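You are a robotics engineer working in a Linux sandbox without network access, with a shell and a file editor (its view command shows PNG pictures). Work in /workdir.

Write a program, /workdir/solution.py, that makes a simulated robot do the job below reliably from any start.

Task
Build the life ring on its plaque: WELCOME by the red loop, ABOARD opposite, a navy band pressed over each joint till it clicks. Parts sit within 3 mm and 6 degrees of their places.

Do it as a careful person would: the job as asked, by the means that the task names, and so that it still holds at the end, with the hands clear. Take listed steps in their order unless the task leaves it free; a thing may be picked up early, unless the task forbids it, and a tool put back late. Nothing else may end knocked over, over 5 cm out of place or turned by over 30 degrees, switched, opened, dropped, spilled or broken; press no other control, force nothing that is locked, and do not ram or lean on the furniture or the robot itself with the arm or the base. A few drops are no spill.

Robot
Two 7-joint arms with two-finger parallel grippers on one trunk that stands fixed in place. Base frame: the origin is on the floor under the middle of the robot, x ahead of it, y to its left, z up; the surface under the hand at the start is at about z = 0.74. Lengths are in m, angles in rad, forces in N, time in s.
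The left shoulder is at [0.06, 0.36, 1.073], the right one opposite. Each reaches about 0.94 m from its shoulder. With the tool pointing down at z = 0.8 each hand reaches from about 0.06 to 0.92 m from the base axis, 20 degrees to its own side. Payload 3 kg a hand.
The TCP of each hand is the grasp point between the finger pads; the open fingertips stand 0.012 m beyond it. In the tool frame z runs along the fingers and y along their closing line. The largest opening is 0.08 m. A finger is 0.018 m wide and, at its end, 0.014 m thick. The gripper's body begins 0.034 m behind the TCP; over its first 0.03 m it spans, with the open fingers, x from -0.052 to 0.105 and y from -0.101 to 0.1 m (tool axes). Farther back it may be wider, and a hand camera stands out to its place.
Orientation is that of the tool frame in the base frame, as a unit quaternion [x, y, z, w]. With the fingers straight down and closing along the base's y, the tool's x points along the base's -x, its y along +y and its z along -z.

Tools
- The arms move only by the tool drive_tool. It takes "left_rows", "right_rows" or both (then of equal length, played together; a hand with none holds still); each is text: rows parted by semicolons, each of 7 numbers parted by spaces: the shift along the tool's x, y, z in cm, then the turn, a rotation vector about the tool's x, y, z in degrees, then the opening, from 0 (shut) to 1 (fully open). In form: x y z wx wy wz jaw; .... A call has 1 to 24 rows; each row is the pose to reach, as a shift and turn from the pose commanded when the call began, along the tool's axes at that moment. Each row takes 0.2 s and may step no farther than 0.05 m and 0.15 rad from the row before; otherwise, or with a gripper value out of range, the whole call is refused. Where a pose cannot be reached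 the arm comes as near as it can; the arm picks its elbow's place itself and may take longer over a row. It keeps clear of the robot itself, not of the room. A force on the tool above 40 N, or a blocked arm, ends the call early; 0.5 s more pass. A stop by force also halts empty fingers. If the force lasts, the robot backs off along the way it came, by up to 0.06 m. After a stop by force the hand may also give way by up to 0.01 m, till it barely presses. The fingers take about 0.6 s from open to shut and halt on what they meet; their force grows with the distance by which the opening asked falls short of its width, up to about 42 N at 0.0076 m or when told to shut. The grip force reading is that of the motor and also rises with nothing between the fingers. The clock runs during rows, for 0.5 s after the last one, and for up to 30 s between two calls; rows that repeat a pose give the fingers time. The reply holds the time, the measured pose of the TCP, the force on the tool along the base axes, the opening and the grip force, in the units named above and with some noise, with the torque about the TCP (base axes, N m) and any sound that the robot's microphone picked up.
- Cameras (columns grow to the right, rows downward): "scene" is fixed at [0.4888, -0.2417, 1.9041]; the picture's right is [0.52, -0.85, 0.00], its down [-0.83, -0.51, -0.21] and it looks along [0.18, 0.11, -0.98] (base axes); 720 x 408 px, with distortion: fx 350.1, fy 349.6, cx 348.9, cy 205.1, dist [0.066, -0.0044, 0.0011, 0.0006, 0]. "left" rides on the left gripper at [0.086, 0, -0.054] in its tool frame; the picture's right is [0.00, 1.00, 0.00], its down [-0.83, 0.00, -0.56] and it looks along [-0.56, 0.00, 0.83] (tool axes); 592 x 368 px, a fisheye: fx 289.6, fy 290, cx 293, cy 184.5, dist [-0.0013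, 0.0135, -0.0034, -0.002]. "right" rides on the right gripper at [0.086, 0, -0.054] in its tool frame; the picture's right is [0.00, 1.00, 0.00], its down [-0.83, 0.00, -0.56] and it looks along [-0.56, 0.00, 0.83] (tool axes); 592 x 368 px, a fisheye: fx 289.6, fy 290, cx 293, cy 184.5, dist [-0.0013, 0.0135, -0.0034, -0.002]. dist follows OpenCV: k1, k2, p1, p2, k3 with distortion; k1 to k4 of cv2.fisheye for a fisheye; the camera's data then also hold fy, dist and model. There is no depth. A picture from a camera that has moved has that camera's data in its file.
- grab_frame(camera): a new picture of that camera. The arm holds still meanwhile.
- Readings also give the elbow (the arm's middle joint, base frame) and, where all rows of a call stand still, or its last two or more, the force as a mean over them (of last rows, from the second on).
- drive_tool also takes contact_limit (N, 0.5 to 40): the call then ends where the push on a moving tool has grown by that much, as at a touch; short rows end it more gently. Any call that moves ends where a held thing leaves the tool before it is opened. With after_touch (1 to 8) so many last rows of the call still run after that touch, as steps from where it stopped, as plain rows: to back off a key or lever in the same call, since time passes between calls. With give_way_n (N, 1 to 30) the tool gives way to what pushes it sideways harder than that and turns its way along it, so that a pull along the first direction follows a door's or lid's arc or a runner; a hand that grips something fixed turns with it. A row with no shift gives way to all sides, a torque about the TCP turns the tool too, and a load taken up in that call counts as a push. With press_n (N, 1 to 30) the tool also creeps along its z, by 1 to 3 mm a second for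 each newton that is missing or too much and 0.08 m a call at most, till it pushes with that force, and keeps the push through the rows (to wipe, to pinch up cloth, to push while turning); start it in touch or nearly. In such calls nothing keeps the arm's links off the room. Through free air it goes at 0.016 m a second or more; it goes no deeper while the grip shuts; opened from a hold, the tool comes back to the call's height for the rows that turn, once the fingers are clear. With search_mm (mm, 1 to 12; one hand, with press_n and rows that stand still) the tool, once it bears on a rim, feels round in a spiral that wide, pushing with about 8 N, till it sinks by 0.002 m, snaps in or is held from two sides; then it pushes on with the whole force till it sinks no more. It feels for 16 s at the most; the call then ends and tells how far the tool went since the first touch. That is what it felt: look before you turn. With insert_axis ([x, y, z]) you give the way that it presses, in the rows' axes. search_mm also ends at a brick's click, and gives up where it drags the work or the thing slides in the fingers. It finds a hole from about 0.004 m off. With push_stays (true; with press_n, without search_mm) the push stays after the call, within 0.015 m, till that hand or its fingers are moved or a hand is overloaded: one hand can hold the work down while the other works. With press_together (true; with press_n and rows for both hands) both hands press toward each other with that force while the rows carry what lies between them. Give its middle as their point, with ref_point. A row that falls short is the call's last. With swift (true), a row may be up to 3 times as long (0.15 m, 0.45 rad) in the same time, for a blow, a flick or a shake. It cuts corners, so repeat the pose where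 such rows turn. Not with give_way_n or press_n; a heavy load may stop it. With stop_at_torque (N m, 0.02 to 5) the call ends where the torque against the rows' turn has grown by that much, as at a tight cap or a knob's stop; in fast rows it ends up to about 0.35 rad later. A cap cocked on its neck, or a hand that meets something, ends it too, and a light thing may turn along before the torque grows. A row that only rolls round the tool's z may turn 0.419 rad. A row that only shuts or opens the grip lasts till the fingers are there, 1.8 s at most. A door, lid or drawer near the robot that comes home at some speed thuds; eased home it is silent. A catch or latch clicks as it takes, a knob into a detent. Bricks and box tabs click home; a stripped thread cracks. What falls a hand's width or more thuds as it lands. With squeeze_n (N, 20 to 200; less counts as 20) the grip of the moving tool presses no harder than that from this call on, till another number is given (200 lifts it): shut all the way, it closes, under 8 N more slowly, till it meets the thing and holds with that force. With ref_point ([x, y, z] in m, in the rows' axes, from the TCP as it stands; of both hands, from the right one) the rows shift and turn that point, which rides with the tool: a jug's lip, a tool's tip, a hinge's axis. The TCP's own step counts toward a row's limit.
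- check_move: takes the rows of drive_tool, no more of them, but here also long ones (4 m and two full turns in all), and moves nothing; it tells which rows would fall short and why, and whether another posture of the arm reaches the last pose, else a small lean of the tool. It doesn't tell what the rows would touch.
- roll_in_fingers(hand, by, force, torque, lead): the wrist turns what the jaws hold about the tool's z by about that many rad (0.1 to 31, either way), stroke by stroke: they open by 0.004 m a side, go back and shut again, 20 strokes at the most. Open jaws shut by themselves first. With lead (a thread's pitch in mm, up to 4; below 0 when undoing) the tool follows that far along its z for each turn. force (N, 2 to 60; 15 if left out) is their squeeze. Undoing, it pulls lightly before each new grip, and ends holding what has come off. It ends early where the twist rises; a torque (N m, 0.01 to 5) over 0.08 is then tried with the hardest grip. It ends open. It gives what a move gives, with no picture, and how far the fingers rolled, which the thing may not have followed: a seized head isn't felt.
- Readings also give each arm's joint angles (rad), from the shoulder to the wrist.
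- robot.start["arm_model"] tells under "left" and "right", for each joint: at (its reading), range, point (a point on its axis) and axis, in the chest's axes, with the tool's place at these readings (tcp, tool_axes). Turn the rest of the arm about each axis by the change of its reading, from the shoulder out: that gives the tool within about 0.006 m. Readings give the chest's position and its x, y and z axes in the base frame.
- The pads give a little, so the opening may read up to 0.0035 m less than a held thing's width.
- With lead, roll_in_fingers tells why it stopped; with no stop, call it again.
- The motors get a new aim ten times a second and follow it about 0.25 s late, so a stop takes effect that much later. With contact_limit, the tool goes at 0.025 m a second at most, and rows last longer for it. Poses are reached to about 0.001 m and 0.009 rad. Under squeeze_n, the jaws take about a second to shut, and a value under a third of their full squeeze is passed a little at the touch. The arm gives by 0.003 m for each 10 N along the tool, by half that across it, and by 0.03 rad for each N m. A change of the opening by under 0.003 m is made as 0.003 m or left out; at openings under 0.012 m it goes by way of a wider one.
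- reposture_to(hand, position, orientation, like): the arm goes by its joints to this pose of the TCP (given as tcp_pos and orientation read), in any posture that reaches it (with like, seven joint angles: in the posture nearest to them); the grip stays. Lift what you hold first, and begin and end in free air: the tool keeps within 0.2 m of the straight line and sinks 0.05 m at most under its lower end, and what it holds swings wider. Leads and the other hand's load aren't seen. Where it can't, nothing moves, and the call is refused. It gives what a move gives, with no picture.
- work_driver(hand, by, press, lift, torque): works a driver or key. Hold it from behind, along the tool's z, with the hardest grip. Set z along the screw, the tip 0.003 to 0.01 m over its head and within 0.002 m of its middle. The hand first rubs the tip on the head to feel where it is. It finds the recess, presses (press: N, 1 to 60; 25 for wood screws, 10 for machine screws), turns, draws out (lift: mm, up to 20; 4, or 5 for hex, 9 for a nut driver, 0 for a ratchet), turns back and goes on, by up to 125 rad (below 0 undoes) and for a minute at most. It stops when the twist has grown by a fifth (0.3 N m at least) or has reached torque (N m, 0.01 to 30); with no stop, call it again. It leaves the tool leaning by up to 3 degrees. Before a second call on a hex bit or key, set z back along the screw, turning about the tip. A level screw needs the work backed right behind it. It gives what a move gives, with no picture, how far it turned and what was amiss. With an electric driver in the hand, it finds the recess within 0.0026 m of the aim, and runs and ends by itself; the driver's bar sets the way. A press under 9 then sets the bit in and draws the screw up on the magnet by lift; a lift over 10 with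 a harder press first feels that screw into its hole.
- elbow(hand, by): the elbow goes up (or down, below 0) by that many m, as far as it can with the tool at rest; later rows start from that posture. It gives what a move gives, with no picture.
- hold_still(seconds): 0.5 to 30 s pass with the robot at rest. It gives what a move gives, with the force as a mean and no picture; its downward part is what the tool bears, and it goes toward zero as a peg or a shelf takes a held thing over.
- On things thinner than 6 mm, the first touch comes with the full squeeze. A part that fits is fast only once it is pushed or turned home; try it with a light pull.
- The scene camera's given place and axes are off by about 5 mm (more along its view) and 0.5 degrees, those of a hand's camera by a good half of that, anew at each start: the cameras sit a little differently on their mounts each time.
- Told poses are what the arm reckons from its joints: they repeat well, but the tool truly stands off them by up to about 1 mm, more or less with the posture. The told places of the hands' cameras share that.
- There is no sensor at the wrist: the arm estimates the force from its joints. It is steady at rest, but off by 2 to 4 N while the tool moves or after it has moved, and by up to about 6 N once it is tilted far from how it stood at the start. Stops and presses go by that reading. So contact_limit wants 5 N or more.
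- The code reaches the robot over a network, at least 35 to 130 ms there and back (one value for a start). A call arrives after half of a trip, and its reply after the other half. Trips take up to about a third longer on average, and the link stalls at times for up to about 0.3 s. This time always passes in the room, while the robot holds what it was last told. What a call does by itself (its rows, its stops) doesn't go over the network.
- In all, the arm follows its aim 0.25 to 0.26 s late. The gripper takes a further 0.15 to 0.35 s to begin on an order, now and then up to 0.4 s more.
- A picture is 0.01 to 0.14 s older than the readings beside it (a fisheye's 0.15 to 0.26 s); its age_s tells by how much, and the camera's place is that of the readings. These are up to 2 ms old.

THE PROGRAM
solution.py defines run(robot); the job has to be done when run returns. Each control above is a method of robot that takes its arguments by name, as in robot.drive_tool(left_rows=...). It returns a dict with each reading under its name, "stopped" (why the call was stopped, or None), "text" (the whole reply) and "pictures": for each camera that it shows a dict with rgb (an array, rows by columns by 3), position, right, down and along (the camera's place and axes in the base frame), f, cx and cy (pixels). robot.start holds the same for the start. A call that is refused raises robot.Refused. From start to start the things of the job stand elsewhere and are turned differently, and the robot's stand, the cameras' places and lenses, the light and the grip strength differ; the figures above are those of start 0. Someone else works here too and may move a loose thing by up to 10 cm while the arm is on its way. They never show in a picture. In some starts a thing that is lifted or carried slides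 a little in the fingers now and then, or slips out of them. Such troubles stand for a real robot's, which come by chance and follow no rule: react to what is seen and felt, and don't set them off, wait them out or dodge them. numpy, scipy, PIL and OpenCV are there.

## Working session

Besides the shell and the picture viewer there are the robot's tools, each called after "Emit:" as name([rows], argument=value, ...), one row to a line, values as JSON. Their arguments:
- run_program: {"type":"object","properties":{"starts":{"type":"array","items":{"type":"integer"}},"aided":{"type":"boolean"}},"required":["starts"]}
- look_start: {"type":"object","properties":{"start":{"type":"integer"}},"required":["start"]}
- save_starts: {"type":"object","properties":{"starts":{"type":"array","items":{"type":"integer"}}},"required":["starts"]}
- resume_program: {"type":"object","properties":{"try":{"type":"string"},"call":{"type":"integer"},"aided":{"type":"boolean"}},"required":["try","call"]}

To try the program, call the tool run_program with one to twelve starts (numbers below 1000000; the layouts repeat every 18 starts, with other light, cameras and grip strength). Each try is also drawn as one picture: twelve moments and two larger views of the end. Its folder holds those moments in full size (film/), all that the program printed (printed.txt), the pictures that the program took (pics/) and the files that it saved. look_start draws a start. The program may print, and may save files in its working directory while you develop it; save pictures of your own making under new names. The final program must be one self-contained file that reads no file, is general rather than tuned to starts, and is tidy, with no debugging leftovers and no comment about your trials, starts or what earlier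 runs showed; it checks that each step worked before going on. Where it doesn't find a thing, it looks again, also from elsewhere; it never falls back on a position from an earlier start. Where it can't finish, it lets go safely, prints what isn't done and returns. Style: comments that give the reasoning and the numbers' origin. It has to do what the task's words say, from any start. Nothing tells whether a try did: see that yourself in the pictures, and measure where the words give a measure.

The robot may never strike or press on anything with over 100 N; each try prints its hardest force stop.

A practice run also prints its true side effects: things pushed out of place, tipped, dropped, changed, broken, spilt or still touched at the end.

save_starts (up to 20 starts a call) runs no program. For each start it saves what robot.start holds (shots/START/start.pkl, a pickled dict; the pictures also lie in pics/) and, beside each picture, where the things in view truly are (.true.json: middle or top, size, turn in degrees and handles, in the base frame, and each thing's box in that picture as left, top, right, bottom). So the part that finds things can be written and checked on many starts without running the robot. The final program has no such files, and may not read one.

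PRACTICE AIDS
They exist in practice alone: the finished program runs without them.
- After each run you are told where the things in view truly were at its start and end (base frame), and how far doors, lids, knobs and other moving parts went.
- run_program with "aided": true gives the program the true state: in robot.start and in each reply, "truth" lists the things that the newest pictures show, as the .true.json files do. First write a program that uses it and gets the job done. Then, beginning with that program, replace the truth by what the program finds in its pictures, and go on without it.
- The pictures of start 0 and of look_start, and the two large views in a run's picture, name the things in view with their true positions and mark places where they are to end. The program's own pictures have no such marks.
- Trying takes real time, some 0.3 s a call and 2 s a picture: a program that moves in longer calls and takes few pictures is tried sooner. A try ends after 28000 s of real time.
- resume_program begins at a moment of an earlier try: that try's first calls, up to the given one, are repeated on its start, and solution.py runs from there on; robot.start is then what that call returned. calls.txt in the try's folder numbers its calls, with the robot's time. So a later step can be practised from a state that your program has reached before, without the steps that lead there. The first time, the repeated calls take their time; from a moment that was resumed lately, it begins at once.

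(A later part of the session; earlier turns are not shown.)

Emit:
run_program(starts=[66,67,68,69,70,71,72,73,74,75,76,77])

```text
start 66: the program ran to its end; ended at 475 s after 320 calls; force stops 0; side effects: none; picture: runs/030_start66/film.png
truly, at the start (base frame, m): round plaque middle [0.691, 0.043, 0.753], turned -87.0 degrees; welcome ring quarter middle [0.826, 0.495, 0.763], turned 173.0 degrees; aboard ring quarter middle [0.709, 0.428, 0.763], turned 171.0 degrees; plain ring quarter middle [0.789, -0.405, 0.763], turned 46.0 degrees; plain ring quarter middle [0.629, -0.332, 0.763], turned 62.0 degrees; navy band middle [0.765, 0.251, 0.761], turned 63.0 degrees; navy band middle [0.635, 0.325, 0.765], turned 17.0 degrees; navy band middle [0.822, -0.147, 0.765], turned -167.0 degrees; navy band middle [0.603, -0.162, 0.761], turned -34.0 degrees; life ring parts board middle [0.7, 0.414, 0.744], turned -104.0 degrees; life ring parts board middle [0.715, -0.275, 0.744], turned -90.0 degrees
truly, at the end (base frame, m): round plaque middle [0.686, 0.041, 0.753], turned -87.0 degrees; welcome ring quarter middle [0.746, 0.045, 0.768], turned -87.0 degrees; aboard ring quarter middle [0.591, 0.036, 0.768], turned 93.0 degrees; plain ring quarter middle [0.663, 0.118, 0.768], turned 4.0 degrees; plain ring quarter middle [0.672, -0.038, 0.768], turned -178.0 degrees; navy band middle [0.603, 0.098, 0.77], turned -87.0 degrees; navy band middle [0.726, 0.105, 0.77], turned 4.0 degrees; navy band middle [0.733, -0.018, 0.77], turned 93.0 degrees; navy band middle [0.61, -0.024, 0.77], turned -178.0 degrees; life ring parts board middle [0.7, 0.414, 0.744], turned -104.0 degrees; life ring parts board middle [0.715, -0.275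, 0.744], turned -90.0 degrees; left small pail handle middle [0.447, -0.758, 0.929], turned to -0.0 degrees (shut 0.0, open 266.0)
truly, parts that move: left small pail handle turns from 0 (shut) to 266 (open) degrees: -0 at the start, -0 to -0 on the way, -0 at the end
The life ring is built: all parts were seen in their places, and the bands clicked.

start 67: the program ran to its end; ended at 604 s after 397 calls; force stops 1, the hardest at 40 N; side effects: none; picture: runs/030_start67/film.png
truly, at the start (base frame, m): round plaque middle [0.743, 0.056, 0.753], turned -95.0 degrees; welcome ring quarter middle [0.88, 0.55, 0.763], turned -68.0 degrees; aboard ring quarter middle [0.715, 0.477, 0.763], turned -32.0 degrees; plain ring quarter middle [0.881, -0.348, 0.763], turned -124.0 degrees; plain ring quarter middle [0.686, -0.435, 0.763], turned 72.0 degrees; navy band middle [0.818, 0.264, 0.765], turned -22.0 degrees; navy band middle [0.653, 0.362, 0.761], turned -28.0 degrees; navy band middle [0.805, -0.22, 0.765], turned -12.0 degrees; navy band middle [0.692, -0.151, 0.765], turned -1.0 degrees; life ring parts board middle [0.784, -0.29, 0.744], turned -91.0 degrees; life ring parts board middle [0.782, 0.413, 0.744], turned -93.0 degrees
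truly, at the end (base frame, m): round plaque middle [0.739, 0.055, 0.753], turned -87.0 degrees; welcome ring quarter middle [0.799, 0.058, 0.768], turned -87.0 degrees; aboard ring quarter middle [0.643, 0.05, 0.768], turned 94.0 degrees; plain ring quarter middle [0.716, 0.132, 0.768], turned 3.0 degrees; plain ring quarter middle [0.725, -0.025, 0.768], turned -178.0 degrees; navy band middle [0.656, 0.113, 0.77], turned -86.0 degrees; navy band middle [0.779, 0.119, 0.77], turned 3.0 degrees; navy band middle [0.663, -0.011, 0.77], turned -177.0 degrees; navy band middle [0.786, -0.005, 0.77], turned 93.0 degrees; shredded paper tuft middle [0.478, -0.716, 0.983], turned -60.0 degrees; shredded paper tuft middle [0.399, -0.761, 0.983], turned -60.0 degrees; left small pail handle middle [0.497, -0.758, 0.929], turned to -0.0 degrees (shut 0.0, open 266.0)
truly, parts that move: left small pail handle turns from 0 (shut) to 266 (open) degrees: -0 at the start, -0 to -0 on the way, -0 at the end
The life ring is built: all parts were seen in their places, and the bands clicked.

start 68: the program ran to its end; ended at 494 s after 312 calls; force stops 0; side effects: none; picture: runs/030_start68/film.png
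truly, at the start (base frame, m): round plaque middle [0.666, -0.049, 0.753], turned -90.0 degrees; welcome ring quarter middle [0.754, 0.441, 0.763], turned 86.0 degrees; aboard ring quarter middle [0.61, 0.46, 0.763], turned -15.0 degrees; plain ring quarter middle [0.764, -0.463, 0.763], turned -107.0 degrees; plain ring quarter middle [0.607, -0.401, 0.763], turned -37.0 degrees; navy band middle [0.763, 0.241, 0.765], turned -86.0 degrees; navy band middle [0.558, 0.156, 0.761], turned 137.0 degrees; navy band middle [0.793, -0.308, 0.765], turned 143.0 degrees; navy band middle [0.637, -0.231, 0.765], turned 106.0 degrees; life ring parts board middle [0.672, 0.31, 0.744], turned -90.0 degrees; life ring parts board middle [0.682, -0.387, 0.744], turned -98.0 degrees; leaflet middle [0.958, -0.04, 0.873], turned -91.0 degrees
truly, at the end (base frame, m): round plaque middle [0.663, -0.046, 0.753], turned -92.0 degrees; welcome ring quarter middle [0.722, -0.048, 0.768], turned -92.0 degrees; aboard ring quarter middle [0.567, -0.043, 0.768], turned 88.0 degrees; plain ring quarter middle [0.647, 0.033, 0.768], turned -2.0 degrees; plain ring quarter middle [0.641, -0.123, 0.768], turned 177.0 degrees; navy band middle [0.708, 0.015, 0.77], turned 179.0 degrees; navy band middle [0.586, 0.018, 0.77], turned 88.0 degrees; navy band middle [0.58, -0.104, 0.77], turned -3.0 degrees; navy band middle [0.703, -0.109, 0.77], turned 87.0 degrees; life ring parts board middle [0.672, 0.31, 0.744], turned -90.0 degrees; life ring parts board middle [0.682, -0.387, 0.744], turned -98.0 degrees
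The life ring is built: all parts were seen in their places, and the bands clicked.

start 69: the program ran to its end; ended at 530 s after 351 calls; force stops 0; side effects: none; picture: runs/030_start69/film.png
truly, at the start (base frame, m): round plaque middle [0.733, 0.052, 0.753], turned -96.0 degrees; welcome ring quarter middle [0.822, 0.504, 0.763], turned -1.0 degrees; aboard ring quarter middle [0.652, 0.5, 0.763], turned 115.0 degrees; plain ring quarter middle [0.904, -0.327, 0.763], turned -174.0 degrees; plain ring quarter middle [0.75, -0.325, 0.763], turned -93.0 degrees; navy band middle [0.83, 0.305, 0.765], turned -38.0 degrees; navy band middle [0.695, 0.277, 0.765], turned 99.0 degrees; navy band middle [0.841, -0.171, 0.765], turned -114.0 degrees; navy band middle [0.711, -0.171, 0.765], turned -55.0 degrees; life ring parts board middle [0.726, 0.409, 0.744], turned -70.0 degrees; life ring parts board middle [0.803, -0.268, 0.744], turned -93.0 degrees
truly, at the end (base frame, m): round plaque middle [0.728, 0.051, 0.753], turned -92.0 degrees; welcome ring quarter middle [0.788, 0.05, 0.768], turned -92.0 degrees; aboard ring quarter middle [0.632, 0.055, 0.768], turned 88.0 degrees; plain ring quarter middle [0.711, 0.13, 0.768], turned -2.0 degrees; plain ring quarter middle [0.707, -0.026, 0.768], turned 178.0 degrees; navy band middle [0.65, 0.116, 0.77], turned -92.0 degrees; navy band middle [0.773, 0.112, 0.77], turned -1.0 degrees; navy band middle [0.646, -0.007, 0.77], turned 177.0 degrees; navy band middle [0.769, -0.011, 0.77], turned -92.0 degrees; shredded paper tuft middle [0.478, -0.716, 0.983], turned -60.0 degrees; life ring parts board middle [0.726, 0.409, 0.744], turned -70.0 degrees; left small pail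 handle middle [0.497, -0.758, 0.929], turned to -0.0 degrees (shut 0.0, open 266.0)
truly, parts that move: left small pail handle turns from 0 (shut) to 266 (open) degrees: -0 at the start, -0 to -0 on the way, -0 at the end
The life ring is built: all parts were seen in their places, and the bands clicked.

start 70: the program ran to its end; ended at 482 s after 321 calls; force stops 0; side effects: none; picture: runs/030_start70/film.png
truly, at the start (base frame, m): round plaque middle [0.663, -0.033, 0.753], turned 85.0 degrees; welcome ring quarter middle [0.814, 0.41, 0.763], turned -165.0 degrees; aboard ring quarter middle [0.634, 0.424, 0.763], turned 177.0 degrees; plain ring quarter middle [0.674, -0.348, 0.763], turned -179.0 degrees; plain ring quarter middle [0.604, -0.466, 0.763], turned 3.0 degrees; navy band middle [0.833, 0.256, 0.765], turned 97.0 degrees; navy band middle [0.695, 0.234, 0.765], turned -48.0 degrees; navy band middle [0.841, -0.294, 0.765], turned -99.0 degrees; navy band middle [0.62, -0.258, 0.765], turned -155.0 degrees; life ring parts board middle [0.726, -0.361, 0.744], turned -90.0 degrees; life ring parts board middle [0.718, 0.336, 0.744], turned -82.0 degrees
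truly, at the end (base frame, m): round plaque middle [0.659, -0.028, 0.753], turned 81.0 degrees; welcome ring quarter middle [0.598, -0.018, 0.768], turned 81.0 degrees; aboard ring quarter middle [0.753, -0.045, 0.768], turned -99.0 degrees; plain ring quarter middle [0.689, 0.046, 0.768], turned -10.0 degrees; plain ring quarter middle [0.663, -0.109, 0.768], turned 171.0 degrees; navy band middle [0.625, 0.04, 0.77], turned -99.0 degrees; navy band middle [0.747, 0.019, 0.77], turned -11.0 degrees; navy band middle [0.605, -0.082, 0.77], turned -10.0 degrees; navy band middle [0.727, -0.103, 0.77], turned -100.0 degrees; life ring parts board middle [0.718, 0.336, 0.744], turned -82.0 degrees; life ring parts board middle [0.726, -0.361, 0.744], turned -90.0 degrees
The life ring is built: all parts were seen in their places, and the bands clicked.

start 71: the program ran to its end; ended at 607 s after 387 calls; force stops 0; side effects: none; picture: runs/030_start71/film.png
truly, at the start (base frame, m): round plaque middle [0.746, -0.06, 0.753], turned -88.0 degrees; welcome ring quarter middle [0.865, 0.424, 0.762], turned -136.0 degrees; aboard ring quarter middle [0.683, 0.393, 0.763], turned 56.0 degrees; plain ring quarter middle [0.864, -0.494, 0.763], turned -156.0 degrees; plain ring quarter middle [0.686, -0.503, 0.763], turned -96.0 degrees; navy band middle [0.83, 0.178, 0.761], turned -84.0 degrees; navy band middle [0.638, 0.184, 0.753], turned -80.0 degrees; navy band middle [0.892, -0.267, 0.765], turned -52.0 degrees; navy band middle [0.704, -0.268, 0.761], turned -56.0 degrees; life ring parts board middle [0.795, -0.375, 0.744], turned -96.0 degrees; life ring parts board middle [0.752, 0.325, 0.744], turned -80.0 degrees
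truly, at the end (base frame, m): round plaque middle [0.742, -0.059, 0.753], turned -96.0 degrees; welcome ring quarter middle [0.801, -0.065, 0.768], turned -96.0 degrees; aboard ring quarter middle [0.646, -0.051, 0.768], turned 84.0 degrees; plain ring quarter middle [0.731, 0.02, 0.768], turned -5.0 degrees; plain ring quarter middle [0.715, -0.136, 0.768], turned 174.0 degrees; navy band middle [0.791, -0.002, 0.77], turned 175.0 degrees; navy band middle [0.669, 0.009, 0.77], turned -96.0 degrees; navy band middle [0.656, -0.112, 0.77], turned 174.0 degrees; navy band middle [0.778, -0.125, 0.77], turned -96.0 degrees; life ring parts board middle [0.752, 0.325, 0.744], turned -80.0 degrees
The life ring is built: all parts were seen in their places, and the bands clicked.

start 72: the program ran to its end; ended at 1102 s after 749 calls; force stops 0; side effects: none; picture: runs/030_start72/film.png
truly, at the start (base frame, m): round plaque middle [0.711, -0.033, 0.753], turned 90.0 degrees; welcome ring quarter middle [0.843, 0.424, 0.763], turned 93.0 degrees; aboard ring quarter middle [0.698, 0.431, 0.763], turned 174.0 degrees; plain ring quarter middle [0.878, -0.369, 0.763], turned 179.0 degrees; plain ring quarter middle [0.666, -0.487, 0.763], turned 68.0 degrees; navy band middle [0.865, 0.227, 0.765], turned 83.0 degrees; navy band middle [0.656, 0.199, 0.761], turned -126.0 degrees; navy band middle [0.887, -0.236, 0.761], turned -168.0 degrees; navy band middle [0.683, -0.309, 0.765], turned 46.0 degrees; life ring parts board middle [0.791, 0.322, 0.744], turned -101.0 degrees; life ring parts board middle [0.759, -0.383, 0.744], turned -94.0 degrees
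truly, at the end (base frame, m): round plaque middle [0.696, -0.032, 0.753], turned 90.0 degrees; welcome ring quarter middle [0.636, -0.032, 0.768], turned 91.0 degrees; aboard ring quarter middle [0.793, -0.031, 0.768], turned -88.0 degrees; plain ring quarter middle [0.713, 0.047, 0.768], turned 0.0 degrees; plain ring quarter middle [0.715, -0.11, 0.768], turned -180.0 degrees; navy band middle [0.652, 0.03, 0.77], turned 91.0 degrees; navy band middle [0.775, 0.03, 0.77], turned -180.0 degrees; navy band middle [0.654, -0.094, 0.77], turned 0.0 degrees; navy band middle [0.778, -0.094, 0.77], turned 90.0 degrees; life ring parts board middle [0.759, -0.383, 0.744], turned -94.0 degrees
Looking again: the plain quarter cannot be fitted as it sits in the fingers.
Looking again: the plaque is not where it was seen.
Looking again: the plaque is not where it was seen.
Looking again: the plaque is not where it was seen.
Looking again: the plaque is not where it was seen.
Looking again: the plaque is not where it was seen.
Looking again: the plaque is not where it was seen.
Looking again: the plaque is not where it was seen.
Looking again: the plaque is not where it was seen.
The life ring is built: all parts were seen in their places, and the bands clicked.

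start 73: the program ran to its end; ended at 739 s after 460 calls; force stops 0; side effects: none; picture: runs/030_start73/film.png
truly, at the start (base frame, m): round plaque middle [0.783, -0.029, 0.753], turned -94.0 degrees; welcome ring quarter middle [0.855, 0.364, 0.761], turned 77.0 degrees; aboard ring quarter middle [0.676, 0.446, 0.763], turned -28.0 degrees; plain ring quarter middle [0.883, -0.502, 0.763], turned -128.0 degrees; plain ring quarter middle [0.724, -0.46, 0.763], turned -84.0 degrees; navy band middle [0.827, 0.158, 0.761], turned 12.0 degrees; navy band middle [0.664, 0.166, 0.765], turned 108.0 degrees; navy band middle [0.795, -0.203, 0.753], turned 14.0 degrees; navy band middle [0.708, -0.25, 0.765], turned -101.0 degrees; life ring parts board middle [0.78, -0.38, 0.744], turned -90.0 degrees; life ring parts board middle [0.732, 0.298, 0.744], turned -83.0 degrees
truly, at the end (base frame, m): round plaque middle [0.778, -0.029, 0.753], turned -95.0 degrees; welcome ring quarter middle [0.837, -0.034, 0.768], turned -95.0 degrees; aboard ring quarter middle [0.682, -0.02, 0.768], turned 84.0 degrees; plain ring quarter middle [0.766, 0.051, 0.768], turned -5.0 degrees; plain ring quarter middle [0.752, -0.105, 0.768], turned 175.0 degrees; navy band middle [0.704, 0.04, 0.77], turned 83.0 degrees; navy band middle [0.826, 0.029, 0.77], turned -5.0 degrees; navy band middle [0.692, -0.083, 0.77], turned -5.0 degrees; navy band middle [0.815, -0.094, 0.77], turned -95.0 degrees; life ring parts board middle [0.732, 0.298, 0.744], turned -83.0 degrees
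Looking again: something slipped from the left hand.
The life ring is built: all parts were seen in their places, and the bands clicked.

start 74: the program ran to its end; ended at 435 s after 296 calls; force stops 0; side effects: none; picture: runs/030_start74/film.png
truly, at the start (base frame, m): round plaque middle [0.617, 0.066, 0.753], turned -87.0 degrees; welcome ring quarter middle [0.662, 0.473, 0.763], turned -118.0 degrees; aboard ring quarter middle [0.51, 0.479, 0.761], turned -120.0 degrees; plain ring quarter middle [0.692, -0.347, 0.763], turned -57.0 degrees; plain ring quarter middle [0.562, -0.349, 0.763], turned 89.0 degrees; navy band middle [0.755, 0.27, 0.761], turned -26.0 degrees; navy band middle [0.609, 0.254, 0.761], turned 61.0 degrees; navy band middle [0.74, -0.213, 0.765], turned 179.0 degrees; navy band middle [0.598, -0.141, 0.761], turned -84.0 degrees; life ring parts board middle [0.646, -0.303, 0.744], turned -94.0 degrees; leaflet middle [0.91, 0.065, 0.873], turned -90.0 degrees; life ring parts board middle [0.639, 0.399, 0.744], turned -93.0 degrees
truly, at the end (base frame, m): round plaque middle [0.598, 0.066, 0.753], turned -87.0 degrees; welcome ring quarter middle [0.658, 0.069, 0.768], turned -87.0 degrees; aboard ring quarter middle [0.501, 0.062, 0.768], turned 93.0 degrees; plain ring quarter middle [0.576, 0.144, 0.768], turned 2.0 degrees; plain ring quarter middle [0.583, -0.013, 0.768], turned -177.0 degrees; navy band middle [0.514, 0.124, 0.77], turned -87.0 degrees; navy band middle [0.638, 0.129, 0.77], turned 2.0 degrees; navy band middle [0.521, 0.001, 0.77], turned 2.0 degrees; navy band middle [0.645, 0.007, 0.77], turned -87.0 degrees; life ring parts board middle [0.646, -0.303, 0.744],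 turned -94.0 degrees; life ring parts board middle [0.64, 0.399, 0.744], turned -93.0 degrees
The life ring is built: all parts were seen in their places, and the bands clicked.

start 75: the program ran to its end; ended at 504 s after 342 calls; force stops 0; side effects: none; picture: runs/030_start75/film.png
truly, at the start (base frame, m): round plaque middle [0.667, -0.03, 0.753], turned 87.0 degrees; welcome ring quarter middle [0.867, 0.427, 0.763], turned -104.0 degrees; aboard ring quarter middle [0.676, 0.384, 0.763], turned -30.0 degrees; plain ring quarter middle [0.83, -0.505, 0.763], turned -21.0 degrees; plain ring quarter middle [0.673, -0.502, 0.763], turned 78.0 degrees; navy band middle [0.843, 0.164, 0.765], turned -167.0 degrees; navy band middle [0.66, 0.194, 0.761], turned -92.0 degrees; navy band middle [0.809, -0.363, 0.765], turned 0.0 degrees; navy band middle [0.687, -0.246, 0.761], turned -14.0 degrees; life ring parts board middle [0.741, -0.407, 0.744], turned -86.0 degrees; life ring parts board middle [0.777, 0.289, 0.744], turned -90.0 degrees
truly, at the end (base frame, m): round plaque middle [0.662, -0.029, 0.753], turned 87.0 degrees; welcome ring quarter middle [0.602, -0.026, 0.768], turned 87.0 degrees; aboard ring quarter middle [0.758, -0.035, 0.768], turned -93.0 degrees; plain ring quarter middle [0.684, 0.048, 0.768], turned -4.0 degrees; plain ring quarter middle [0.675, -0.109, 0.768], turned 176.0 degrees; navy band middle [0.622, 0.035, 0.77], turned 87.0 degrees; navy band middle [0.745, 0.027, 0.77], turned 176.0 degrees; navy band middle [0.615, -0.088, 0.77], turned 176.0 degrees; navy band middle [0.738, -0.096, 0.77], turned 86.0 degrees; life ring parts board middle [0.741, -0.407, 0.744], turned -86.0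 degrees
The life ring is built: all parts were seen in their places, and the bands clicked.

start 76: the program ran to its end; ended at 593 s after 376 calls; force stops 0; side effects: none; picture: runs/030_start76/film.png
truly, at the start (base frame, m): round plaque middle [0.752, -0.043, 0.753], turned -88.0 degrees; welcome ring quarter middle [0.858, 0.324, 0.763], turned -22.0 degrees; aboard ring quarter middle [0.667, 0.393, 0.763], turned 77.0 degrees; plain ring quarter middle [0.858, -0.469, 0.763], turned -99.0 degrees; plain ring quarter middle [0.693, -0.435, 0.763], turned -2.0 degrees; navy band middle [0.835, 0.192, 0.761], turned -83.0 degrees; navy band middle [0.677, 0.267, 0.765], turned -100.0 degrees; navy band middle [0.849, -0.264, 0.765], turned -44.0 degrees; navy band middle [0.723, -0.304, 0.765], turned 169.0 degrees; life ring parts board middle [0.756, 0.35, 0.744], turned -92.0 degrees
truly, at the end (base frame, m): round plaque middle [0.747, -0.039, 0.753], turned -92.0 degrees; welcome ring quarter middle [0.806, -0.041, 0.768], turned -92.0 degrees; aboard ring quarter middle [0.651, -0.037, 0.768], turned 88.0 degrees; plain ring quarter middle [0.73, 0.04, 0.768], turned -1.0 degrees; plain ring quarter middle [0.726, -0.117, 0.768], turned 178.0 degrees; navy band middle [0.669, 0.024, 0.77], turned 88.0 degrees; navy band middle [0.791, 0.022, 0.77], turned 179.0 degrees; navy band middle [0.665, -0.098, 0.77], turned 178.0 degrees; navy band middle [0.788, -0.102, 0.77], turned -92.0 degrees; life ring parts board middle [0.756, 0.35, 0.744], turned -92.0 degrees
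The life ring is built: all parts were seen in their places, and the bands clicked.

start 77: the program ran to its end; ended at 646 s after 413 calls; force stops 0; side effects: none; picture: runs/030_start77/film.png
truly, at the start (base frame, m): round plaque middle [0.647, 0.059, 0.753], turned -88.0 degrees; welcome ring quarter middle [0.78, 0.457, 0.763], turned 132.0 degrees; aboard ring quarter middle [0.599, 0.46, 0.763], turned 143.0 degrees; plain ring quarter middle [0.785, -0.372, 0.763], turned -125.0 degrees; plain ring quarter middle [0.603, -0.418, 0.763], turned -153.0 degrees; navy band middle [0.726, 0.325, 0.765], turned -58.0 degrees; navy band middle [0.582, 0.274, 0.761], turned 110.0 degrees; navy band middle [0.81, -0.187, 0.761], turned 161.0 degrees; navy band middle [0.596, -0.129, 0.761], turned -159.0 degrees; life ring parts board middle [0.703, 0.418, 0.744], turned -93.0 degrees; life ring parts board middle [0.699, -0.274, 0.744], turned -87.0 degrees
truly, at the end (base frame, m): round plaque middle [0.643, 0.055, 0.753], turned -88.0 degrees; welcome ring quarter middle [0.702, 0.056, 0.768], turned -88.0 degrees; aboard ring quarter middle [0.546, 0.051, 0.768], turned 92.0 degrees; plain ring quarter middle [0.621, 0.133, 0.768], turned 2.0 degrees; plain ring quarter middle [0.627, -0.025, 0.768], turned -178.0 degrees; navy band middle [0.56, 0.114, 0.77], turned 92.0 degrees; navy band middle [0.683, 0.118, 0.77], turned 1.0 degrees; navy band middle [0.688, -0.006, 0.77], turned -88.0 degrees; navy band middle [0.564, -0.01, 0.77], turned 2.0 degrees; life ring parts board middle [0.699, -0.274, 0.744], turned -87.0 degrees; life ring parts board middle [0.703, 0.418, 0.744], turned -93.0 degrees; left small pail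 handle middle [0.397, -0.758, 0.929], turned to -0.0 degrees (shut 0.0, open 266.0)
truly, parts that move: left small pail handle turns from 0 (shut) to 266 (open) degrees: -0 at the start, -0 to -0 on the way, -0 at the end
Looking again: something slipped from the left hand.
The life ring is built: all parts were seen in their places, and the bands clicked.
```

```bash
cd /workdir && ls runs | tail -15 && cat runs/030_start72/printed.txt && echo ---- && cat runs/030_start67/printed.txt && wc -l dev/p*.py
```

```text
029_start1011
029_start1014
029_start1017
030_start66
030_start67
030_start68
030_start69
030_start70
030_start71
030_start72
030_start73
030_start74
030_start75
030_start76
030_start77
Looking again: the plain quarter cannot be fitted as it sits in the fingers.
Looking again: the plaque is not where it was seen.
Looking again: the plaque is not where it was seen.
Looking again: the plaque is not where it was seen.
Looking again: the plaque is not where it was seen.
Looking again: the plaque is not where it was seen.
Looking again: the plaque is not where it was seen.
Looking again: the plaque is not where it was seen.
Looking again: the plaque is not where it was seen.
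The life ring is built: all parts were seen in their places, and the bands clicked.
----
The life ring is built: all parts were seen in their places, and the bands clicked.
   15 dev/p0_doc.py
   86 dev/p1_geom.py
  185 dev/p2_shapes.py
  211 dev/p3_vision.py
  245 dev/p4_find.py
  196 dev/p5_arm.py
  441 dev/p6_plan.py
  542 dev/p7_job.py
 1921 total
```

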